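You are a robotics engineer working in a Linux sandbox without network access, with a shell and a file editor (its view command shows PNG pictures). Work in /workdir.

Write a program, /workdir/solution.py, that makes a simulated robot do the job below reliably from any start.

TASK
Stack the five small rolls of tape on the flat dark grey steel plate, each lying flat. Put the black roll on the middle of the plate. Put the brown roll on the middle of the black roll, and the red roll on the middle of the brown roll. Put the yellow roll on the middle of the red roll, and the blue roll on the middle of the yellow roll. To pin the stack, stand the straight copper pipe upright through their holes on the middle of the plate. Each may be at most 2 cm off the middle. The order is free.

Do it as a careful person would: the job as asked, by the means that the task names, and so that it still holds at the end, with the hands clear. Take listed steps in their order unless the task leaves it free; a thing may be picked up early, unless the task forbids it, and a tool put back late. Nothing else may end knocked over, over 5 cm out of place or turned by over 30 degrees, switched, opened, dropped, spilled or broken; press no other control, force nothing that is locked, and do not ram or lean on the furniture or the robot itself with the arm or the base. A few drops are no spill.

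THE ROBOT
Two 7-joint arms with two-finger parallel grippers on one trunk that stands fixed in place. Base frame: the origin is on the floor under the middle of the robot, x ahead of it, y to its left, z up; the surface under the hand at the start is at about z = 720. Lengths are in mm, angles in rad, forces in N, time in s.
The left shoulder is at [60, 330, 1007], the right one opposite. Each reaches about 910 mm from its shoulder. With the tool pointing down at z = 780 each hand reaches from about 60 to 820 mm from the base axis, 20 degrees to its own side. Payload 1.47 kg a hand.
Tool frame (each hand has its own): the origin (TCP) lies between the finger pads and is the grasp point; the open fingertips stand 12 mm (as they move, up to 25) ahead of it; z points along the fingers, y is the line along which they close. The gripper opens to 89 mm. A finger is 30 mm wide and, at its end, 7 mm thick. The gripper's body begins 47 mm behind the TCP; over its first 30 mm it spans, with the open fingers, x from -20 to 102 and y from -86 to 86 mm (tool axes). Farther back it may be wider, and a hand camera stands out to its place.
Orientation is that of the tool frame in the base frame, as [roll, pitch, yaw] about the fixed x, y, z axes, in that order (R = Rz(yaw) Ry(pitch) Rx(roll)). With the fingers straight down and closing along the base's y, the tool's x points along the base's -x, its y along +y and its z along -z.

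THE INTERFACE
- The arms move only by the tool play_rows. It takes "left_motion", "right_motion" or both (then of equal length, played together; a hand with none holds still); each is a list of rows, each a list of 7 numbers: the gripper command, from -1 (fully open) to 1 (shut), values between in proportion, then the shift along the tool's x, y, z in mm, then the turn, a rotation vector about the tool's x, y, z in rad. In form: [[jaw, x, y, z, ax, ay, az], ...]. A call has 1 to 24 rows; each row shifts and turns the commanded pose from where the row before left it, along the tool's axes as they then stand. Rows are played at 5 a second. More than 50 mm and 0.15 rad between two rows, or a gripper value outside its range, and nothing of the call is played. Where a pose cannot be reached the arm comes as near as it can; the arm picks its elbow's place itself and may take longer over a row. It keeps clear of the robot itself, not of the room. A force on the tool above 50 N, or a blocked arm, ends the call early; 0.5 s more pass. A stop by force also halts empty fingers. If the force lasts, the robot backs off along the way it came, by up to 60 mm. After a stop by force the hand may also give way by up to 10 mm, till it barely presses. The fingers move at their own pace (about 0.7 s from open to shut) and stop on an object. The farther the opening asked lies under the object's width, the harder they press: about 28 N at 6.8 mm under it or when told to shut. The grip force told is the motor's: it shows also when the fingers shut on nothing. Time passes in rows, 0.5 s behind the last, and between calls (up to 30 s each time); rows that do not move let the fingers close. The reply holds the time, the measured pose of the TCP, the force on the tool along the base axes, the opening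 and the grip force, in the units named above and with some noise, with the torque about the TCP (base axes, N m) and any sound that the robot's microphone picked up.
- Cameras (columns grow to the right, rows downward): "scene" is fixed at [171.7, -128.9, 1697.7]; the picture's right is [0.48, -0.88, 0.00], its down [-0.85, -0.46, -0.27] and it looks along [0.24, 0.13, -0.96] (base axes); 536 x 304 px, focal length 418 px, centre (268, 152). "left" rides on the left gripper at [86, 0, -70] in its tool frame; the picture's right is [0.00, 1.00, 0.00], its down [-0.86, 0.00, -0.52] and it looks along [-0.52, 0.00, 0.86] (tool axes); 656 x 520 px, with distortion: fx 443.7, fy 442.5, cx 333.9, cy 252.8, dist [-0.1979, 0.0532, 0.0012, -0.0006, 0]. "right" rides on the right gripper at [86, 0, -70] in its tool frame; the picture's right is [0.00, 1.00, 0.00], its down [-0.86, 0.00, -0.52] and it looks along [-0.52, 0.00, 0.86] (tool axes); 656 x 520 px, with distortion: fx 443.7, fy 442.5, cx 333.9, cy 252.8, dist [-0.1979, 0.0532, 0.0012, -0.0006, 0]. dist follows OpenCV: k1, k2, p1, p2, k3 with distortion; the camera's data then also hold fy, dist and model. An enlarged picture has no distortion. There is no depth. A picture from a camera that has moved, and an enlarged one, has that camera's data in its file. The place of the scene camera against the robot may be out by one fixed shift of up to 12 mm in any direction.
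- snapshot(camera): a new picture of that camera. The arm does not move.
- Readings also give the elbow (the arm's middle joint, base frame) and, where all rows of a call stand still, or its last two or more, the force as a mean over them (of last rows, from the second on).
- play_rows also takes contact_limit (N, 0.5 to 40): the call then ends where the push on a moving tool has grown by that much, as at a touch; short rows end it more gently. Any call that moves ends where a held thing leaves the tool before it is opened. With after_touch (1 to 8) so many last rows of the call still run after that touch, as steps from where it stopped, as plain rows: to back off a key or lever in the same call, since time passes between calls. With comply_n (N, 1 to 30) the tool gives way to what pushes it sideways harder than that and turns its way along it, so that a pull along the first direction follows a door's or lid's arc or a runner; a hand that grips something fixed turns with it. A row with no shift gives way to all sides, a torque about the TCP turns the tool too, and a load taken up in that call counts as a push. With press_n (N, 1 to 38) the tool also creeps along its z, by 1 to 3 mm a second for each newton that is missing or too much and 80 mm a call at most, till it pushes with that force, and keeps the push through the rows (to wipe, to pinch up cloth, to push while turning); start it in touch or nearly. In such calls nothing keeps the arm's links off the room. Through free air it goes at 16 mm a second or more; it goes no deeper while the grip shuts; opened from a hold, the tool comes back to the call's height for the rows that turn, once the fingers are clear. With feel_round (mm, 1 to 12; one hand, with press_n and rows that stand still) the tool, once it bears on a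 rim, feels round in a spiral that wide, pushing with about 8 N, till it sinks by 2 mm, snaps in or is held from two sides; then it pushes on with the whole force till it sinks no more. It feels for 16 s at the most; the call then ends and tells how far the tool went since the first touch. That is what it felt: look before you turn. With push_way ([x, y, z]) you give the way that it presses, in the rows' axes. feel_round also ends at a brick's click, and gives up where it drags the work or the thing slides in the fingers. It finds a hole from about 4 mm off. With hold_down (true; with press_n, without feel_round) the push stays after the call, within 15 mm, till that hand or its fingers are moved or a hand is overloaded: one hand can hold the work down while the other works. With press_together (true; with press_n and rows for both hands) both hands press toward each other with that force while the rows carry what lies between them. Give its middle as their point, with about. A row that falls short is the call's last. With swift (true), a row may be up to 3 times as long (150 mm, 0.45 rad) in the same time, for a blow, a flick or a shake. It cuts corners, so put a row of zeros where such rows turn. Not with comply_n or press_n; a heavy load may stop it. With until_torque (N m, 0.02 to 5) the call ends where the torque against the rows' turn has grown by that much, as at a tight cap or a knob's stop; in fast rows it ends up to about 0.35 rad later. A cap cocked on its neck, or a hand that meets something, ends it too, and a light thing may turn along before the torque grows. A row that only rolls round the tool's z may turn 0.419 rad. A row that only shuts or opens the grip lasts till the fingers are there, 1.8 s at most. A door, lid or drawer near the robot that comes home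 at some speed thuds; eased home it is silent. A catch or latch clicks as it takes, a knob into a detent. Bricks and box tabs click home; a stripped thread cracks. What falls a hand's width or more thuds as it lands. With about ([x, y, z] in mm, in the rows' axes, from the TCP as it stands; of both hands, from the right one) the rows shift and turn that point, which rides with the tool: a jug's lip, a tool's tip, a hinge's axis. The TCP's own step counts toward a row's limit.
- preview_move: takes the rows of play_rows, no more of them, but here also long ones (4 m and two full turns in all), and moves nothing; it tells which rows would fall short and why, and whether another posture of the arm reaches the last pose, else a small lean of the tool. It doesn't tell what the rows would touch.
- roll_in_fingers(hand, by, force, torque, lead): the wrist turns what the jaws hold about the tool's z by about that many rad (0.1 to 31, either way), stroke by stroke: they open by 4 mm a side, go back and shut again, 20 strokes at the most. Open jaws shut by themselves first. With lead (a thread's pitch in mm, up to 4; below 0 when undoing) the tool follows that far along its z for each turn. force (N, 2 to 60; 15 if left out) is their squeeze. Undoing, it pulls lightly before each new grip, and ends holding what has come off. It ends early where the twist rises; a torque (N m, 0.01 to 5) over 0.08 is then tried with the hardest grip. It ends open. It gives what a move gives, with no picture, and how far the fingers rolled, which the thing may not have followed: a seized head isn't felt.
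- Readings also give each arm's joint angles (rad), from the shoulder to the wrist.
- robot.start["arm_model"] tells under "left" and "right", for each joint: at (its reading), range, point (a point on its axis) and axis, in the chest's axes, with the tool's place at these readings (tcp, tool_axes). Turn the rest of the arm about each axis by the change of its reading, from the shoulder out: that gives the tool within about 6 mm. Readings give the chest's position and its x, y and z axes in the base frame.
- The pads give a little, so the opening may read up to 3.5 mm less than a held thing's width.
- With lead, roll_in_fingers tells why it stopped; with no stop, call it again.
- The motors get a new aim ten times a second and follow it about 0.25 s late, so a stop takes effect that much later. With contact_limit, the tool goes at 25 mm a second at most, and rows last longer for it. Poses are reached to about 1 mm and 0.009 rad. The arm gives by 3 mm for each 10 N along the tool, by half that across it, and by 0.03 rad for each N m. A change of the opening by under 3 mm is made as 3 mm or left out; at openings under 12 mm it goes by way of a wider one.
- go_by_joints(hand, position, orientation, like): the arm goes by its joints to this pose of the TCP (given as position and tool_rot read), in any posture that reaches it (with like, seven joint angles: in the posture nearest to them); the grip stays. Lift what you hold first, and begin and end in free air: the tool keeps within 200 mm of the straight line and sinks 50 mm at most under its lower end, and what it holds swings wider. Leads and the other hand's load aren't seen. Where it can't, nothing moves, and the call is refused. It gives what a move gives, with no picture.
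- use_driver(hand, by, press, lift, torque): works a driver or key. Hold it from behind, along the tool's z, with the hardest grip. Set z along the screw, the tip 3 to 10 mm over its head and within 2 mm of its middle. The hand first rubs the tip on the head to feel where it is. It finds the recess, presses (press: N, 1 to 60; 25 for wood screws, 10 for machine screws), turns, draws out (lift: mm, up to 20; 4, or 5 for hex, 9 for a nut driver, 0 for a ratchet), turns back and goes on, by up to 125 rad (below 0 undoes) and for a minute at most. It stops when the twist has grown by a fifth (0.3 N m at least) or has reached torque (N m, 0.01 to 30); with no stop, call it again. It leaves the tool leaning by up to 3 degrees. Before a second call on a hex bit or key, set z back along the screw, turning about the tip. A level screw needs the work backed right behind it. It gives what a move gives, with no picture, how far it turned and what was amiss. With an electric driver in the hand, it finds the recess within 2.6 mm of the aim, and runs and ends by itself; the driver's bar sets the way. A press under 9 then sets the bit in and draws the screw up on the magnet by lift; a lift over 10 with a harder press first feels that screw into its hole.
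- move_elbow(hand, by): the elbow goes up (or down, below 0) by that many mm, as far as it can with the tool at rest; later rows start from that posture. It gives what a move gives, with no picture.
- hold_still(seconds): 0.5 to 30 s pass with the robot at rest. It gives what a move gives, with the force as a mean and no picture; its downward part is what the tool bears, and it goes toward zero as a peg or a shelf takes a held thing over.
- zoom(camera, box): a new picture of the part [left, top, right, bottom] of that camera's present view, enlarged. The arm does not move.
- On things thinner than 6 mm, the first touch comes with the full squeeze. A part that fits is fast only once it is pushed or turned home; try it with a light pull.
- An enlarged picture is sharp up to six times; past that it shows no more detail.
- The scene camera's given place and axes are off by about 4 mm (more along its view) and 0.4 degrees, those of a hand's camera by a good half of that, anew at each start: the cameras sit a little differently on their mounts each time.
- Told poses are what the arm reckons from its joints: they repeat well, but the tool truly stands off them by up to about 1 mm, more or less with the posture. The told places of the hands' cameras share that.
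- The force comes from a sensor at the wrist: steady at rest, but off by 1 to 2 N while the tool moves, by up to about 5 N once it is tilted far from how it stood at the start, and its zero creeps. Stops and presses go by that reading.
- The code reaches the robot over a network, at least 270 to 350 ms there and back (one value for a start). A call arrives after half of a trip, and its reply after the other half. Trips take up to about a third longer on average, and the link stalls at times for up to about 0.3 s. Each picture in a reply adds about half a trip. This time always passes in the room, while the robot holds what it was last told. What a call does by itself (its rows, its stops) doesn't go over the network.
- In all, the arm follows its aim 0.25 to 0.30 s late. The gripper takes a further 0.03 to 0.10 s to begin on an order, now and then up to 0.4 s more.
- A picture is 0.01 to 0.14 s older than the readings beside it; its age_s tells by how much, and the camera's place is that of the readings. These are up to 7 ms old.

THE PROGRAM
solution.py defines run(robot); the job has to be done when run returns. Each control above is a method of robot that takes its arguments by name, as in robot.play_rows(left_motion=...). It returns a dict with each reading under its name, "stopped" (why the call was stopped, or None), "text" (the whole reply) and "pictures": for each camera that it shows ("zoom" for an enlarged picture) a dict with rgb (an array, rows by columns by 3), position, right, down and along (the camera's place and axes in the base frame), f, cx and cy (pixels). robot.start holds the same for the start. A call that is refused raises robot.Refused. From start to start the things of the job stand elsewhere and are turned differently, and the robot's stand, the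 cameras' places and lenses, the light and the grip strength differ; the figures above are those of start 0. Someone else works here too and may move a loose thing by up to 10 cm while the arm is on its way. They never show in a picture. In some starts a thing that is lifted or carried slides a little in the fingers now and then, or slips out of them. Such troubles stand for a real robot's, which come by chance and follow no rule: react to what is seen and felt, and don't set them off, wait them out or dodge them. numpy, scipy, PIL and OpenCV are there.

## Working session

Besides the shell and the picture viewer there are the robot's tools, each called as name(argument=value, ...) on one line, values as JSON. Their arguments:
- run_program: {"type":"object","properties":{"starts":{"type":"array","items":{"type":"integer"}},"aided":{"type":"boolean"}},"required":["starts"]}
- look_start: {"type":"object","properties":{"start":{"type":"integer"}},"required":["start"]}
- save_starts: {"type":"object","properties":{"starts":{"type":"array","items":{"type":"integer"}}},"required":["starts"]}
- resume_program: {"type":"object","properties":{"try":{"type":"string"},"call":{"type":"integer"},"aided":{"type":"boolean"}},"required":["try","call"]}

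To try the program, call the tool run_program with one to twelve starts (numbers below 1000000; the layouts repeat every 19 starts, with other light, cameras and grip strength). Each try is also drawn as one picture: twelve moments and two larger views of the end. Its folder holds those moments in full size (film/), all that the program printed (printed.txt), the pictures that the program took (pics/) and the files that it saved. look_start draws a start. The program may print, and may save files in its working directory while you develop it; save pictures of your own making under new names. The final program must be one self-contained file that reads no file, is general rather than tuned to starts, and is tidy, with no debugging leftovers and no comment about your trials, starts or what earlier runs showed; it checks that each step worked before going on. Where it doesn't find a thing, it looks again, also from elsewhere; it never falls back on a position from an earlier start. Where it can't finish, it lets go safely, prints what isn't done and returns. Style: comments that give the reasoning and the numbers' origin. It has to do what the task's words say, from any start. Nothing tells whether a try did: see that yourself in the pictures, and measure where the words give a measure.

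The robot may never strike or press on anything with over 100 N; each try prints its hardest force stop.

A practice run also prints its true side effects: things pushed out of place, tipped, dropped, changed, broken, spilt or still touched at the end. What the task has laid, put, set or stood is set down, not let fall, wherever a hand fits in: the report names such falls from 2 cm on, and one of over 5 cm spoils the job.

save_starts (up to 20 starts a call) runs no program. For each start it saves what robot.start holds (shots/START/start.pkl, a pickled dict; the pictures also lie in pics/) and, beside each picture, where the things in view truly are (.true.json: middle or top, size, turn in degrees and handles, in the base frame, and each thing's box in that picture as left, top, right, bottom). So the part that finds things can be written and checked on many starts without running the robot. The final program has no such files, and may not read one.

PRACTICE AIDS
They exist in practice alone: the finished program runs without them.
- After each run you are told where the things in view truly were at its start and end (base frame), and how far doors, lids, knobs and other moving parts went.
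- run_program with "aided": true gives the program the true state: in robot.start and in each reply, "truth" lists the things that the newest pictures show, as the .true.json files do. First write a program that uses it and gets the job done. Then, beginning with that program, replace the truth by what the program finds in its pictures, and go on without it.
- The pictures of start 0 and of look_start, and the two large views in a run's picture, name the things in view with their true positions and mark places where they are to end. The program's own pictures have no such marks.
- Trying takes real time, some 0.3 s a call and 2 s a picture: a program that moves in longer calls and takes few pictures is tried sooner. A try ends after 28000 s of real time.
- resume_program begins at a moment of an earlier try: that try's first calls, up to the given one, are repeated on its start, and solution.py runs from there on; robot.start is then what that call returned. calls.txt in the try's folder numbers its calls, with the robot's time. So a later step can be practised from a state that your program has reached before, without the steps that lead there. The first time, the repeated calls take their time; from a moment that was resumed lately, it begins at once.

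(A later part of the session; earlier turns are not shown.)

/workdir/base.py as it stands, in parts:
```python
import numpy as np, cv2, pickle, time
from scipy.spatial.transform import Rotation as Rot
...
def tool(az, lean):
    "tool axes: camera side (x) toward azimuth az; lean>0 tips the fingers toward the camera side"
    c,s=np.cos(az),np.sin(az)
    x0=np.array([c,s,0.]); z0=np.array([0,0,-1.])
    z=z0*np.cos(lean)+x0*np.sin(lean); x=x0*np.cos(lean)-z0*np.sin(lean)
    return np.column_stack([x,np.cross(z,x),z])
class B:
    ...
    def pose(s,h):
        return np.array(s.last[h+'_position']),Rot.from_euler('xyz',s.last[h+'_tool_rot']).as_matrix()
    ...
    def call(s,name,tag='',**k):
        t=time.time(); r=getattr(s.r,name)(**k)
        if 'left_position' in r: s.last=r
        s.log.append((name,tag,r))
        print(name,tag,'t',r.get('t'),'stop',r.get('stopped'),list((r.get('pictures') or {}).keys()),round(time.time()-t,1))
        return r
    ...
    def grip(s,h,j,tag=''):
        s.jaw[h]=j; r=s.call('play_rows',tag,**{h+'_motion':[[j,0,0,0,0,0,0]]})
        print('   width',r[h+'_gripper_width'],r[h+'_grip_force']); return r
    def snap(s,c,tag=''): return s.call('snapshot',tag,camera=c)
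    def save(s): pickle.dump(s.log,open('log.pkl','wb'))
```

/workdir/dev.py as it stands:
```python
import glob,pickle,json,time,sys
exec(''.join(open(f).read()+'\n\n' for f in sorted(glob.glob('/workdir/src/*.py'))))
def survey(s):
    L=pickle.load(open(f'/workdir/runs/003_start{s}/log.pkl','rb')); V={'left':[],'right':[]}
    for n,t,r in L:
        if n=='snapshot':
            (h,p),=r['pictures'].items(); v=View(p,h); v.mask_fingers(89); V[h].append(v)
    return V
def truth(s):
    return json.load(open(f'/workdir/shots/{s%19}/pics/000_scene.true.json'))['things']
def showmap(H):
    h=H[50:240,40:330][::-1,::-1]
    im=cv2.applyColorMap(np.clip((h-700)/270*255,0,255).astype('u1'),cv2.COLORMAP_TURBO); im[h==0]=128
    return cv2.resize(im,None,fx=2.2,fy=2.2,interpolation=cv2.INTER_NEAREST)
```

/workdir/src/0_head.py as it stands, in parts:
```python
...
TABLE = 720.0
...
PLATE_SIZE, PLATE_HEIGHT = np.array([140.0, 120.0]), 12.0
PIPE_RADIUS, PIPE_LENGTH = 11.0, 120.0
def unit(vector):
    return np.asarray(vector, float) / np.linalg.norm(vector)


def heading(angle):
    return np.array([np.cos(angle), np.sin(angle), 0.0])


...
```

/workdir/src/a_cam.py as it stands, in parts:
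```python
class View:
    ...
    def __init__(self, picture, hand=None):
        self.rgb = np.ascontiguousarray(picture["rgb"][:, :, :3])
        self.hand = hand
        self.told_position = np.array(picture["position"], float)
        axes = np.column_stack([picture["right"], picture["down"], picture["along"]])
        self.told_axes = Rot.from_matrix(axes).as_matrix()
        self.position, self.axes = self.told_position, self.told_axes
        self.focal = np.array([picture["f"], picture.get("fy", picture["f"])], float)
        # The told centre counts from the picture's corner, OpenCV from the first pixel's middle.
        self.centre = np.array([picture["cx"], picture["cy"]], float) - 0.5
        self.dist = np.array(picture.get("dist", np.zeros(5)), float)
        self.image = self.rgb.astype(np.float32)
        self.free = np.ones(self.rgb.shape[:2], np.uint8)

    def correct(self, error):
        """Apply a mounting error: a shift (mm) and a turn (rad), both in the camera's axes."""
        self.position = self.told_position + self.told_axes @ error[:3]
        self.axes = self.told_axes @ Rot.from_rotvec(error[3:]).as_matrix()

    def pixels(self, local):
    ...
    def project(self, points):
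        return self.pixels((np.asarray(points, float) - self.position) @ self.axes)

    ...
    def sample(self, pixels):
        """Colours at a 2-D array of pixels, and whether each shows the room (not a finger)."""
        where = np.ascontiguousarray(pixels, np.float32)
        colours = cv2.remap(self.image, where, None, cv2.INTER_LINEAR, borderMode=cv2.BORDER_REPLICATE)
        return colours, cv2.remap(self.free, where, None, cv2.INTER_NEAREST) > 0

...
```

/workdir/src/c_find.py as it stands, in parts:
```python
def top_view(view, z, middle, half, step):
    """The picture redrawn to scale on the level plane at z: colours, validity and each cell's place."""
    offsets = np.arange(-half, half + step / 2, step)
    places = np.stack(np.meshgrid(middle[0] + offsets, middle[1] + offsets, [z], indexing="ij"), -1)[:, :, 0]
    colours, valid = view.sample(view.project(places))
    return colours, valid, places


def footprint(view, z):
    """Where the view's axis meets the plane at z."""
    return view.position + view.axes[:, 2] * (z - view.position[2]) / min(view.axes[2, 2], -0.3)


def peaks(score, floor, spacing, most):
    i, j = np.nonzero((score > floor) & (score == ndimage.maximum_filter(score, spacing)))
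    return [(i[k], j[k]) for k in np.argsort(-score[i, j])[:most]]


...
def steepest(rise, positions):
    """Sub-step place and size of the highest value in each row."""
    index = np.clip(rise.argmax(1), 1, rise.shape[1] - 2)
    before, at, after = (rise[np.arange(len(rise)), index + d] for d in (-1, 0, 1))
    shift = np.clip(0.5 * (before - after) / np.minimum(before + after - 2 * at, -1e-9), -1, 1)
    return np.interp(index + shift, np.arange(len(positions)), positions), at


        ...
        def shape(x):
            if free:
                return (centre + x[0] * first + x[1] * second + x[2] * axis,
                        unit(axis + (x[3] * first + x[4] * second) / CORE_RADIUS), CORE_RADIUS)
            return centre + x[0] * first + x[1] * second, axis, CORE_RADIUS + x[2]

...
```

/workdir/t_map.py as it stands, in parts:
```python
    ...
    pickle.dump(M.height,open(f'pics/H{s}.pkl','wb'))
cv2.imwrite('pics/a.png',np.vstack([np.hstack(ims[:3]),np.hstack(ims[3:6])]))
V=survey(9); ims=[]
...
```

```bash
cd /workdir; python3 - <<'E'
import re
s=open('src/a_cam.py').read()
s=s.replace('''        self.focal = np.array([picture["f"], picture.get("fy", picture["f"])], float)
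''','''        self.told_focal = np.array([picture["f"], picture.get("fy", picture["f"])], float)
        self.focal, self.bloom = self.told_focal, 0.0
''')
s=s.replace('''        """Apply a mounting error: a shift (mm) and a turn (rad), both in the camera's axes."""
        self.position = self.told_position + self.told_axes @ error[:3]
        self.axes = self.told_axes @ Rot.from_rotvec(error[3:]).as_matrix()
''','''        """Apply the camera's errors: shift (mm) and turn (rad) in its own axes, the share by which
        its focal length is off, and by how many pixels a white edge blooms outward."""
        self.position = self.told_position + self.told_axes @ error[:3]
        self.axes = self.told_axes @ Rot.from_rotvec(error[3:6]).as_matrix()
        self.focal, self.bloom = self.told_focal * (1 + error[6]), error[7]
''')
open('src/a_cam.py','w').write(s)
E
cat >> src/c_find.py <<'E'


def log_colours(colours):
    return np.log(np.asarray(colours, np.float32) + 6)


def chroma(colours):
    """log(red / green) and log(blue / green): the same in light and shade."""
    logs = log_colours(colours)
    return np.stack([logs[..., 0] - logs[..., 1], logs[..., 2] - logs[..., 1]], -1)


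def moved(image, offset):
    """The image read at each cell plus an offset (rows, columns)."""
    move = np.float32([[1, 0, -offset[1]], [0, 1, -offset[0]]])
    return cv2.warpAffine(image, move, image.shape[1::-1], flags=cv2.INTER_NEAREST)


def find_plate(view, middle=None, half=300.0):
    """The plate, known by a dark screw hole in each corner of a grey face: middle, turn and score."""
    step = 1.5
    z = TABLE + PLATE_HEIGHT
    colours, valid, places = top_view(view, z, footprint(view, z) if middle is None else middle, half, step)
    grey = log_colours(cv2.GaussianBlur(colours, (0, 0), 1.0)).mean(2)
    around = np.min([moved(grey, 7.5 / step * heading(a)) for a in np.arange(8) * np.pi / 4], 0)
    hole = np.clip((around - grey) / 0.45, 0, 1) * valid
    near_hole = cv2.dilate(hole.astype(np.float32), np.ones((3, 3), np.uint8))
    tint = chroma(cv2.GaussianBlur(colours, (0, 0), 2.0))
    steel = np.clip((0.5 - np.abs(tint[..., 0] - tint[..., 1])) / 0.2, 0, 1).astype(np.float32) * valid
    best = None
    for turn in np.radians(np.arange(0, 180, 2.0)):
        axes = np.array([heading(turn), heading(turn + np.pi / 2)])
        corners = (np.array([(1, 1), (1, -1), (-1, -1), (-1, 1)]) * PLATE_HOLES) @ axes
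        score = sum(moved(near_hole, corner / step) for corner in corners)
        peak = np.unravel_index(score.argmax(), score.shape)
        if score[peak] < 2.3 or (best and score[peak] <= best["score"]):
            continue
        # Print and the gaps in a coil of cable make dark dots too, but not on one even, grey face.
        border = np.linspace(corners, np.roll(corners, 1, 0), 7)[1:-1].reshape(-1, 3)
        i, j = np.clip(np.round(peak + border[:, :2] / step).astype(int), 0, len(grey) - 1).T
        if steel[i, j].mean() < 0.5 or np.median(np.abs(grey[i, j] - np.median(grey[i, j]))) > 0.2:
            continue
        fine = sum(moved(hole.astype(np.float32), corner / step) for corner in corners)
        window = np.s_[max(peak[0] - 2, 0):peak[0] + 3, max(peak[1] - 2, 0):peak[1] + 3]
        weight = fine[window] ** 2 + 1e-9
        best = dict(centre=(places[window] * weight[..., None]).sum((0, 1)) / weight.sum(), turn=turn,
                    score=float(score[peak]))
    return best


def copper_likeness(colours):
    """0 for wood, steel, brass and red things, up to 1 for copper, whose red is about twice its green."""
    red, blue = np.moveaxis(chroma(colours), -1, 0)
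    return (np.clip((red - 0.3) / 0.2, 0, 1) * np.clip((1.15 - red) / 0.2, 0, 1)
            * np.clip((-blue - 0.25) / 0.2, 0, 1) * np.clip((blue + 0.5 + 1.2 * red) / 0.2, 0, 1)).astype(np.float32)


def pipe_candidates(view, middle=None, half=330.0):
    """Lying pipes: copper-coloured bars of the pipe's size with something else all round them."""
    step = 2.0
    z = TABLE + PIPE_RADIUS
    colours, valid, places = top_view(view, z, footprint(view, z) if middle is None else middle, half, step)
    colours = cv2.GaussianBlur(colours, (0, 0), 0.7)
    tint = chroma(colours)
    # Warm light on the wood must not pass for copper, so the bar is judged against its surroundings.
    warmth = np.clip(tint[..., 0] - tint[..., 1], 0, 1.3) * valid
    copper = copper_likeness(colours) * valid
    a, b = np.mgrid[-40:41, -40:41] * step
    scores, turns = [], np.radians(np.arange(0, 180, 6.0))
    for turn in turns:
        along, aside = a * np.cos(turn) + b * np.sin(turn), b * np.cos(turn) - a * np.sin(turn)

        def mean(image, where):
            return cv2.filter2D(image.astype(np.float32), -1, (where / where.sum()).astype(np.float32),
                                borderType=cv2.BORDER_CONSTANT)

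        thirds = [(np.abs(along - at) < 17) & (np.abs(aside) < 9) for at in (-39, 0, 39)]
        flanks = [(np.abs(along) < 55) & (np.abs(aside - at) < 4) for at in (-19, 19)]
        contrast = np.min([mean(warmth, part) for part in thirds], 0) - np.max([mean(warmth, f) for f in flanks], 0)
        scores.append(np.minimum(contrast, mean(copper, thirds[0] | thirds[1] | thirds[2])))
    best, which = np.max(scores, 0), np.argmax(scores, 0)
    return [dict(centre=places[peak], axis=heading(turns[which[peak]]), score=float(best[peak]))
            for peak in peaks(best, 0.15, 31, 3)]


def pipe_picture(view, centre, axis, along, aside):
    """The picture redrawn on the plane that holds the pipe's axis and faces the camera."""
    side = unit(np.cross(axis, centre - view.position))
    points = centre + along[:, None, None] * axis + aside[None, :, None] * side
    colours, valid = view.sample(view.project(points))
    logs = log_colours(colours)
    # Hue counts more than brightness: shine runs along the pipe in streaks that mimic its edges.
    return np.dstack([chroma(colours), 0.25 * logs.mean(2)]), valid, side


def fit_pipe_sides(view, centre, axis, span=(-55.0, 55.0), reach=8.0):
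    """Move a guessed pipe sideways and turn it, as this view sees it, onto its two outlines.

    Returns the new centre and axis and the outlines' contrast, or None."""
    step = 0.25
    along = np.arange(span[0], span[1], 1.5)
    aside = np.arange(-reach - 17, reach + 17, step)
    features, valid, side = pipe_picture(view, centre, axis, along, aside)
    pixel = np.linalg.norm(centre - view.position) / view.focal[0]
    rise = ndimage.gaussian_filter1d(features, max(0.5, 0.8 * pixel) / step, axis=1, order=1) / step
    inward = rise[..., 0] - rise[..., 1]  # the colour gets warmer on entering the pipe
    strength = np.linalg.norm(rise, axis=2)
    edges = [np.sqrt(np.maximum(strength + 0.5 * sign * inward, 0)) * valid for sign in (1, -1)]
    edges = [ndimage.gaussian_filter1d(edge, 0.4 / step, axis=1) for edge in edges]
    # Seen from near by, the outlines stand a little wider than the pipe.
    distance = np.linalg.norm(np.cross(centre - view.position, axis))
    radius = PIPE_RADIUS / np.sqrt(1 - (PIPE_RADIUS / distance) ** 2)
    shifts = np.arange(-reach, reach + step, step)
    share = (along - span[0]) / (span[1] - span[0])
    lines = shifts[:, None, None] * (1 - share) + shifts[None, :, None] * share
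    rows = np.arange(len(along))
    best = (0.0,)
    for half in radius + np.array([-0.4, 0.0, 0.4, 0.8]):  # the soldered sleeve is a little thicker
        pair = [edge[rows, np.round((lines + at - aside[0]) / step).astype(int)].mean(2)
                for edge, at in zip(edges, (-half, half))]
        score = np.sqrt(pair[0] * pair[1])
        i, j = np.unravel_index(score.argmax(), score.shape)
        best = max(best, (float(score[i, j] / (np.median(score) + 1e-6)), shifts[i], shifts[j]))
    if best[0] < 1.5 or valid[:, len(aside) // 2].mean() < 0.5:
        return None
    first, last = centre + span[0] * axis + best[1] * side, centre + span[1] * axis + best[2] * side
    axis = unit(last - first)
    return first - span[0] * axis, axis, best[0]


def fit_pipe_end(view, centre, axis, reach=15.0):
    """How far along the axis the pipe's end (the one that the axis points to) lies from the guess."""
    step = 0.25
    along = PIPE_LENGTH / 2 + np.arange(-reach - 4, reach + 4, step)
    ray = unit(centre + axis * PIPE_LENGTH / 2 - view.position)
    slant = (ray @ axis) / np.linalg.norm(np.cross(ray, axis))
    profile = []
    for aside in np.linspace(-8, 8, 9):
        # The rim's nearer half shows as an arc that bulges or dips with the slant of the view.
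        bulge = np.sqrt(PIPE_RADIUS ** 2 - aside ** 2) * slant
        features, valid, _ = pipe_picture(view, centre, axis, along + bulge, np.array([aside]))
        rise = ndimage.gaussian_filter1d(features[:, 0], 0.7 / step, axis=0, order=1) / step
        profile.append(np.sqrt(np.maximum(np.linalg.norm(rise, axis=1) - 0.5 * (rise[:, 0] - rise[:, 1]), 0))
                       * valid[:, 0])
    profile = np.mean(profile, 0)[16:-16]
    (place,), (strength,) = steepest(profile[None], along[16:-16])
    return place - PIPE_LENGTH / 2 if strength > 1.6 * np.median(profile) + 0.02 else None
E
echo 'PLATE_HOLES = np.array([58.0, 48.0])' >> src/0_head.py
cat > t_pp.py <<'E'
from dev import *
np.set_printoptions(precision=1,suppress=True,linewidth=190)
ims=[]
for s in (9,4,10,17,5,12):
    V=survey(s); T=truth(s); P=[t for t in T if 'plate' in t['name']][0]; Q=[t for t in T if 'joint' in t['name']][0]
    t=time.time(); pl=[];pi=[];fp=[]
    for h in V:
        for v in V[h]:
            p=find_plate(v)
            if p: pl.append([*(p['centre']-P['centre'])[:2].round(),round((np.degrees(p['turn'])-P['yaw']+90)%180-90),round(p['score'],1)])
            for c in pipe_candidates(v):
                f=fit_pipe_sides(v,c['centre'],c['axis'])
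                e=[fit_pipe_end(v,f[0],f[1]*k) for k in(1,-1)] if f else [None,None]
                ok=np.linalg.norm(c['centre']-Q['centre'])<25
                (pi if ok else fp).append([*(c['centre']-Q['centre']*np.array(ok))[:2].round(),round(c['score'],2),round(f[2],1) if f else 0,round(np.degrees(np.arctan(f[1][1]/f[1][0])),1) if f else 0,sum(e) if None not in e else 99])
    print(s,round(time.time()-t,1),'plate',len(pl),str(np.array(pl)).replace('\n','')[:230]);print('  pipe',len(pi),str(np.array(pi)).replace('\n','')[:330]);print('  fp',len(fp),str(np.array(fp)).replace('\n','')[:250])
    v=V['right'][7]; a,b=np.mgrid[80:-80:-.5,80:-80:-.5]; y=np.radians(P['yaw'])
    ims.append(cv2.remap(v.rgb[:,:,::-1],v.project(np.array(P['centre'])+[0,0,6]+a[...,None]*heading(y)+b[...,None]*heading(y+np.pi/2)).astype('f4'),None,cv2.INTER_CUBIC))
cv2.imwrite('pics/a.png',np.hstack(ims))
E
python3 t_pp.py
```

```text
9 16.0 plate 8 [[  6.   -0.   -1.    4. ] [  5.   -1.   -1.    4. ] [  5.   -1.   -1.    4. ] [114.  -78.  -61.    2.8] [119.  -69.   47.    2.5] [ -1.   -1.   -1.    4. ] [ -1.   -1.   -3.    4. ] [ -0.   -1.   -3.    4. ]]
  pipe 8 [[ 15.   -3.    0.6   1.7  -0.4   1.8] [ 16.   -1.    0.5   1.6  -0.3   4.6] [ 15.   -1.    0.5   1.6  -0.3   1.5] [ 16.   -3.    0.4   1.5   1.2 -18.4] [ 23.   -2.    0.5   1.5  -0.2   0.3] [  2.   -3.    0.4   1.5  -1.    1.9] [  8.   -2.    0.6   1.6  -0.4 -15.5] [ 17.   -6.    0.4   1.6   2.8 -27.1]]
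  fp 21 [[404.  323.    0.4   0.    0.   99. ] [456.  311.    0.3   0.    0.   99. ] [403.  319.    0.4   0.    0.   99. ] [473.  311.    0.2   0.    0.   99. ] [412.  289.    0.4   0.    0.   99. ] [402.  321.    0.4   0.    0.   99. ] [433.  251.    0.3   
4 16.6 plate 9 [[  -0.    -3.     2.     4. ] [  -1.    -4.     2.     4. ] [  -0.    -4.     2.     3. ] [   0.    -0.     2.     3.6] [   0.    -0.     2.     3. ] [   0.    -1.     2.     4. ] [   0.    -1.     2.     4. ] [   0.    -1.     2
  pipe 8 [[ 12.   -4.    0.7   1.6  -0.1   2.4] [ 10.   -5.    0.6   1.6   0.    5.2] [  6.   -3.    0.6   1.6  -0.4   2.5] [ 11.   -5.    0.5   1.6   0.1 -24.1] [  7.   -5.    0.7   1.6   0.1   2.1] [ -4.   -5.    0.7   1.6   0.1   2.2] [ 11.   -1.    0.6   1.6  -0.1 -20. ] [ 21.   -6.    0.4   1.8   3.3  99. ]]
  fp 37 [[ 409.   298.     0.4    0.     0.    99. ] [ 453.   308.     0.3    0.     0.    99. ] [ 411.   283.     0.4    0.     0.    99. ] [ 397.   353.     0.4    0.     0.    99. ] [ 407.   297.     0.3    0.     0.    99. ] [ 457.    73.     0.2    0.  
10 16.6 plate 9 [[-1. -0. -3.  4.] [-1. -1. -3.  4.] [-1.  0. -3.  4.] [-2. -2. -3.  3.] [-2. -3. -3.  3.] [-2. -3. -3.  3.] [-1. -3. -3.  4.] [-1. -3. -3.  4.] [-2. -2. -3.  4.]]
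  pipe 16 [[ -1.   -0.    0.7   1.7  -0.1   1. ] [ -5.   -1.    0.6   1.7  -0.1   3.5] [ -3.   -1.    0.6   1.7   0.1   2.9] [ 12.   -3.    0.5   1.7  -0.5   5.5] [ 15.   -3.    0.4   1.6  -1.3  99. ] [ 14.   -2.    0.4   1.7  -0.6 -25.1] [ -2.   -3.    0.7   1.6   0.1   1.2] [ -4.   -2.    0.7   1.6  -1.    1.9] [ -4.   -2.    0.7   1.6 
  fp 34 [[ 450.   300.     0.4    0.     0.    99. ] [ 502.   254.     0.3    0.     0.    99. ] [ 448.   297.     0.4    0.     0.    99. ] [ 502.   253.     0.3    0.     0.    99. ] [ 452.   263.     0.4    0.     0.    99. ] [ 500.   255.     0.3    0.  
17 17.3 plate 8 [[  1.   -1.   -2.    4. ] [ -0.   -1.   -2.    4. ] [  0.   -0.   -2.    4. ] [104.  -28.  -86.    2.5] [  3.    2.   -2.    4. ] [  3.    1.   -2.    4. ] [  2.    2.   -2.    4. ] [-89.   25.   -2.    2.4]]
  pipe 13 [[ -0.    2.    0.7   1.7  -0.3   1.5] [ -2.    1.    0.7   1.6  -0.3   4. ] [ -1.    1.    0.7   1.6  -1.3   1.9] [ -7.    3.    0.6   1.6  -0.8   5.5] [  7.    2.    0.6   1.6  -1.2 -19. ] [  8.    2.    0.6   1.6  -0.8 -16.8] [ -1.   -2.    0.7   1.6  -0.9   3.1] [ -4.   -2.    0.7   1.6  -1.2   2.6] [  6.   -3.    0.7   1.6 
  fp 23 [[ 457.   322.     0.4    0.     0.    99. ] [ 507.   310.     0.3    0.     0.    99. ] [ 455.   317.     0.4    0.     0.    99. ] [ 503.   311.     0.2    0.     0.    99. ] [ 454.   321.     0.4    0.     0.    99. ] [ 504.   311.     0.2    0.  
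5 17.7 plate 11 [[ 2. -3. -2.  3.] [ 1. -2. -2.  3.] [ 0. -1. -2.  4.] [ 0. -1. -2.  4.] [ 0. -1. -2.  4.] [-2. -3. -2.  3.] [ 2.  3. -2.  4.] [ 2.  2. -2.  4.] [ 2.  2. -2.  4.] [ 3.  2. -2.  3.] [ 3.  2. -2.  3.]]
  pipe 8 [[ 11.   -3.    0.6   1.8  -0.4   1.5] [ 11.   -3.    0.6   1.6  -0.1   4.5] [ -3.   -0.    0.6   1.7  -0.1   1.6] [ 15.   -3.    0.5   1.8  -0.4 -28.4] [ -1.   -3.    0.7   1.7   0.1   1.6] [ -3.   -4.    0.6   1.7  -0.9   1.9] [ 10.    2.    0.6   1.6   0.1 -11.9] [ 20.   -1.    0.4   0.    0.   99. ]]
  fp 27 [[404.  315.    0.4   0.    0.   99. ] [450.  309.    0.3   0.    0.   99. ] [402.  309.    0.4   0.    0.   99. ] [396.  355.    0.3   0.    0.   99. ] [402.  314.    0.3   0.    0.   99. ] [416.  276.    0.3   0.    0.   99. ] [744.  321.    0.2   
12 16.7 plate 10 [[-1. -0. -1.  4.] [-0. -0. -3.  4.] [ 1. -2. -3.  4.] [ 2. -1. -3.  4.] [ 1. -2. -3.  4.] [ 1. -2. -3.  4.] [ 2. -2. -1.  4.] [ 3. -1. -3.  3.] [-1. -0. -3.  4.] [-1. -1. -3.  4.]]
  pipe 5 [[10.  -6.   0.5  1.7 -0.1 -0.5] [13.  -5.   0.5  1.6 -0.1  1.8] [13.  -6.   0.5  1.7 -0.1 -0.2] [21.  -2.   0.4  1.6  1.3 99. ] [23.  -3.   0.3  1.6  1.9 99. ]]
  fp 18 [[361.  278.    0.4   0.    0.   99. ] [345.  346.    0.4   0.    0.   99. ] [418.  305.    0.3   0.    0.   99. ] [368.  363.    0.2   0.    0.   99. ] [352.  310.    0.3   0.    0.   99. ] [424.  292.    0.3   0.    0.   99. ] [773.  281.    0.2   
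```

View /workdir/pics/a.png

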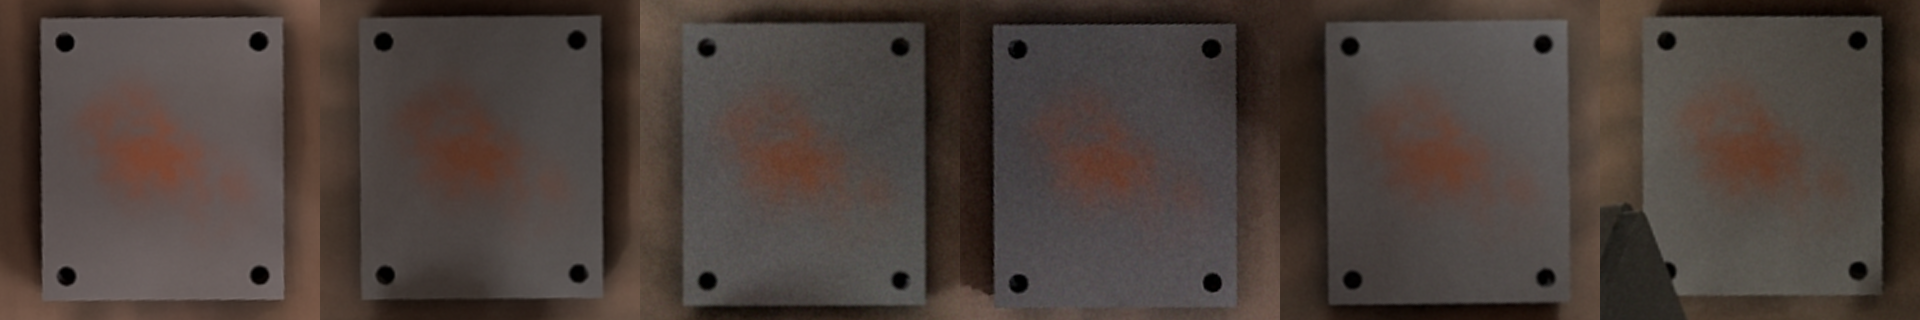

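```bash
cd /workdir; sed -i 's/^import numpy as np, cv2, pickle, time/import numpy as np, cv2, pickle, time\nLOG=open("dbg.txt","w")\ndef print(*a): LOG.write(" ".join(map(str,a))+"\\n"); LOG.flush()/' base.py; sed -i "s/print(name,tag,'t'.*/r.get('stopped') and print(name,tag,'STOP',r.get('stopped'))/" base.py
cat base.py > solution.py; cat >> solution.py <<'E'
def run(robot):
    b=B(robot); D=np.radians; h='left'
    def rel(tag):
        p,R=b.pose(h); c=b.snap(h,tag)['pictures'][h]
        print(tag,p,np.round(b.last[h+'_tool_rot'],3),'cam',(R.T@(c['position']-p)).round(2),(R.T@c['along']).round(4))
    try:
        p,R=b.pose(h); b.move(h,[p[0],p[1],1040],R)
        b.move(h,[450,200,1030],tool(D(-90),D(20))); b.move(h,[400,100,1000],tool(D(0),D(50))); rel('a')
        for i in range(2): b.call('play_rows',left_motion=[[-1,0,0,0,0,0,0]]*2); rel('z')
        for i in range(5): b.call('play_rows',left_motion=[[-1,0,0.5,0,0,0,0]]); print(b.pose(h)[0])
        for i in range(3): b.call('play_rows',left_motion=[[-1,0,-0.5,0,0,0,0]]); print(b.pose(h)[0])
        c=[t for t in robot.start['truth'] if 'joint' in t['name']][0]['centre']
        g=np.array([c[0]-60-1.5,c[1],720+28.5]); R=tool(0,D(50))
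        b.jaw[h]=0.0
        b.move(h,g+[0,0,90],R); rel('hover'); b.move(h,g+[0,0,25],R); rel('low'); print(b.last['left_elbow'])
        b.move(h,g,R,step=3,contact_limit=4); b.grip(h,1); rel('grip')
        b.move(h,g+[0,0,60],R); rel('lift')
        b.move(h,[480,80,950],R); b.move(h,[520,80,980],tool(0,D(-40))); rel('up')
        b.move(h,[600,0,975],tool(D(50),D(-40))); b.move(h,[650,-80,975],tool(D(100),D(-40))); rel('there'); print(b.last['left_elbow'])
        p,R=b.pose('right'); b.move('right',[400,-330,1040],R); R=tool(D(190),D(-15))
        cam=np.array([650,-80,872])+320*np.array([np.cos(D(190))*np.cos(D(44)),np.sin(D(190))*np.cos(D(44)),np.sin(D(44))])
        b.move('right',cam-R@[86,0,-70],R); r=b.snap('right','obs'); print([t for t in r['truth'] if 'joint' in t['name']])
        b.move(h,[650,-80,855],tool(D(100),D(-40))); b.move(h,[650,-80,845],tool(D(100),D(-40)),step=1,contact_limit=3); print(b.last['text'][:300]); b.grip(h,0)
        r=b.snap('right','end'); print([t for t in r['truth'] if 'joint' in t['name']])
    finally: b.save()
E
```

```text
(no output)
```

run_program(starts=[4], aided=true)

```text
start 4: the program ran to its end; ended at 58 s after 38 calls; force stops 0; side effects: none; picture: runs/004_start4/film.png
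truly, at the start (base frame, mm): insulating tape middle [400.0, -322.0, 729.0], turned -40.0 degrees; steel wall plate middle [651.0, -86.0, 726.0], turned -2.0 degrees; insulating tape middle [679.0, 188.0, 729.0], turned -25.0 degrees; insulating tape middle [514.0, -268.0, 729.0], turned -42.0 degrees; insulating tape middle [525.0, 98.0, 729.0], turned -27.0 degrees; insulating tape middle [382.0, -196.0, 729.0], turned -130.0 degrees; copper joint middle [393.0, 70.0, 731.0], turned -90.0 degrees; additive bottle middle [539.0, -381.0, 805.0], turned -132.0 degrees; duct tape middle [480.0, -20.0, 743.0], turned -125.0 degrees; large waste socket middle [570.0, 270.0, 768.0], turned -152.0 degrees; flux tin middle [710.0, -280.0, 835.0], turned -130.0 degrees; large brass nipple middle [420.0, 245.0, 745.0], turned -30.0 degrees; medium brass nipple middle [480.0, 270.0, 740.0], turned 10.0 degrees; additive bottle middle [449.0, -471.0, 805.0], turned -132.0 degrees; brass elbow middle [395.0, -70.0, 735.0], turned -134.0 degrees; large brass nipple middle [400.0, 290.0, 745.0], turned -50.0 degrees
truly, at the end (base frame, mm): insulating tape middle [400.0, -322.0, 729.0], turned -40.0 degrees; steel wall plate middle [651.0, -86.0, 726.0], turned -2.0 degrees; insulating tape middle [679.0, 188.0, 729.0], turned -25.0 degrees; insulating tape middle [514.0, -268.0, 729.0], turned -42.0 degrees; insulating tape middle [525.0, 98.0, 729.0], turned -27.0 degrees; insulating tape middle [382.0, -196.0, 729.0], turned -130.0 degrees; copper joint middle [654.0, -95.0, 792.0], turned 10.0 degrees; flux tin middle [710.0, -280.0, 835.0], turned -130.0 degrees; duct tape middle [480.0, -20.0, 743.0], turned -125.0 degrees; small carton middle [710.0, -283.0,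 760.0], turned -110.0 degrees; flue elbow middle [876.0, -47.0, 821.0], turned -90.0 degrees; deep cable coil middle [890.0, -60.0, 770.0], turned -90.0 degrees; brass elbow middle [395.0, -70.0, 735.0], turned -134.0 degrees; solder tin middle [850.0, -280.0, 785.0], turned -152.0 degrees; gas cartridge middle [830.0, 180.0, 822.0], turned -120.0 degrees; additive bottle middle [539.0, -381.0, 805.0], turned -132.0 degrees
```

```bash
cd /workdir; R=$(ls -d runs/*|tail -1); cat $R/dbg.txt; python3 - $R <<'E'
import cv2,numpy as np,pickle,sys
L=pickle.load(open(sys.argv[1]+'/log.pkl','rb'))
ims=[list(r['pictures'].values())[0]['rgb'][:,:,::-1] for n,t,r in L if n=='snapshot' and t in('hover','low','lift','there','obs','end')]
cv2.imwrite('pics/a.png',cv2.resize(np.vstack([np.hstack(ims[:3]),np.hstack(ims[3:6])]),None,fx=.8,fy=.8,interpolation=cv2.INTER_AREA))
E
```

```text
   err [-0.1  0.5  0.2] [0.    0.002 0.   ] [0.244, 0.086, 0.267, 1.733, -0.023, 1.326, -2.627] [0.3, 0.1, -0.3]
   err [-0.3 -0.9 -0.3] [-0.001  0.002 -0.   ] [0.042, -0.283, 0.091, 2.192, 0.396, 1.213, -1.578] [-0.2, -0.2, 0.1]
   err [0.3 0.4 0.7] [-0.001  0.004  0.001] [-0.274, -1.096, 1.147, 2.749, 0.822, 0.424, 0.232] [0.0, -0.1, -0.2]
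a [ 400.3  100.4 1000.7] [ 3.141e+00 -8.690e-01  2.000e-03] cam [ 86.29   0.25 -70.33] [-0.5171  0.      0.8559]
z [ 400.6  100.9 1001. ] [-3.142 -0.867  0.   ] cam [ 85.73   0.73 -70.53] [-5.156e-01 -2.000e-04  8.569e-01]
z [ 400.6  100.9 1001. ] [-3.142 -0.867  0.   ] cam [ 85.65   0.73 -70.47] [-5.156e-01 -3.000e-04  8.569e-01]
[ 400.6  100.9 1001. ]
[ 400.2   99.6 1001.1]
[ 400.2   99.7 1001. ]
[ 399.8   99.  1001.1]
[ 400.7   98.5 1000.8]
[ 400.7   98.5 1000.8]
[ 400.3   99.9 1001. ]
[ 400.3   99.7 1001.2]
   err [ 0.3 -0.2 -0.8] [ 0.002 -0.005 -0.001] [0.157, -0.22, 0.888, 2.779, -1.55, 0.574, 2.47] [-0.1, -0.1, -0.2]
hover [331.8  69.8 837.7] [ 3.141e+00 -8.780e-01 -2.000e-03] cam [ 86.11   0.44 -70.05] [-0.5184 -0.0019  0.855 ]
   err [ 0.8  0.2 -0.1] [ 0.002 -0.003 -0.001] [0.141, 0.213, 0.92, 2.724, -1.852, 0.92, 2.719] [-0.1, -0.1, -0.1]
low [332.3  70.2 773.4] [ 3.141e+00 -8.760e-01 -2.000e-03] cam [ 85.18   0.94 -70.86] [-0.5166 -0.0018  0.8562]
[146.1, 276.2, 1286.9]
   err [-1.3  0.7  0.3] [-0.003  0.006 -0.002] [0.183, 0.351, 0.871, 2.704, -1.925, 1.019, 2.766] [-0.2, -0.1, -0.2]
   width 22.0 28.6
grip [331.4  70.5 748.3] [-3.136e+00 -8.660e-01  3.000e-03] cam [ 85.65   0.61 -70.63] [-5.162e-01  4.000e-04  8.564e-01]
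   err [-1.5  0.4  0.3] [ 0.009 -0.002  0.005] [0.101, -0.044, 0.955, 2.759, -1.71, 0.702, 2.625] [-0.3, -0.3, -1.0]
lift [330.   70.4 808.8] [ 3.126 -0.875  0.008] cam [ 85.87   0.3  -69.88] [-5.175e-01 -8.000e-04  8.557e-01]
   err [ 1.  -0.6  0.1] [-0.002  0.001 -0.007] [-0.038, -0.215, 0.628, 2.501, -1.382, 0.351, 1.857] [-0.1, -0.5, -0.6]
   err [0.4 0.5 0.2] [ 0.003 -0.002  0.004] [0.23, 0.895, 0.326, 0.747, 0.091, 2.142, 0.552] [-0.2, 0.0, -1.1]
up [520.4  80.5 980.2] [-3.141  0.696  0.005] cam [ 85.54   0.51 -70.43] [-0.5164  0.0011  0.8563]
   err [-0.2 -0.1  0.1] [-0.001  0.002  0.006] [0.169, 0.838, 0.281, 0.932, 0.454, 1.627, 1.232] [0.1, 0.0, -0.7]
   err [-0.9 -0.4 -0.2] [ 0.001  0.004 -0.006] [0.356, 0.583, 0.173, 1.428, 0.649, 0.787, 1.836] [-0.1, -0.2, -0.9]
there [649.1 -80.4 974.8] [3.136 0.702 1.738] cam [ 85.66   0.19 -69.95] [-0.5159 -0.0012  0.8567]
[249.2, 250.0, 1223.0]
   err [-0.1  0.6 -0.2] [-0.     0.005 -0.001] [1.004, -0.71, -0.737, 2.26, -0.457, 1.457, -2.686] [-0.1, 0.1, 0.0]
   err [ 0.7 -0.2  0.3] [ 0.004 -0.005  0.   ] [1.351, -0.099, -0.831, 1.951, -0.182, 1.021, -2.726] [0.1, -0.5, -0.3]
[{'name': 'copper joint', 'centre': [653.0, -96.0, 911.0], 'size': [22.0, 22.0, 120.0], 'yaw': 11.0, 'tilt': 1, 'foot_top_z': [851.0, 972.0]}]
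   err [0.4 0.  0.4] [-0.001  0.002 -0.003] [0.335, 0.747, 0.227, 1.496, 0.744, 0.593, 1.649] [-0.2, 0.3, 0.8]
play_rows  STOP stopped in row 3 (left hand): the force on the tool changed by as much as was asked; the commanded pose now lies on the row's line, as far along as the tool got
   err [ 0.1  0.2 10.4] [-0.002  0.002 -0.003] [0.333, 0.747, 0.229, 1.496, 0.744, 0.595, 1.648] [0.1, 0.0, 0.5]
t: 56.1
left_position: [650.1, -79.8, 855.4]
left_tool_rot: [3.141, 0.7, 1.742]
left_contact_force: [0.1, 0.0, 0.5]
left_wrist_torque: [-0.05, -0.05, 0.02]
left_gripper_width: 22.0
left_grip_force: 27.8
left_joint angles: [0.333, 0.747, 0.229, 1.496, 0.744, 0.595, 1.648]
left_elbow: [280.0, 240.9, 1
   width 44.1 0.1
[{'name': 'copper joint', 'centre': [654.0, -95.0, 792.0], 'size': [22.0, 22.0, 120.0], 'yaw': 10.0, 'tilt': 0, 'foot_top_z': [732.0, 852.0]}]
```

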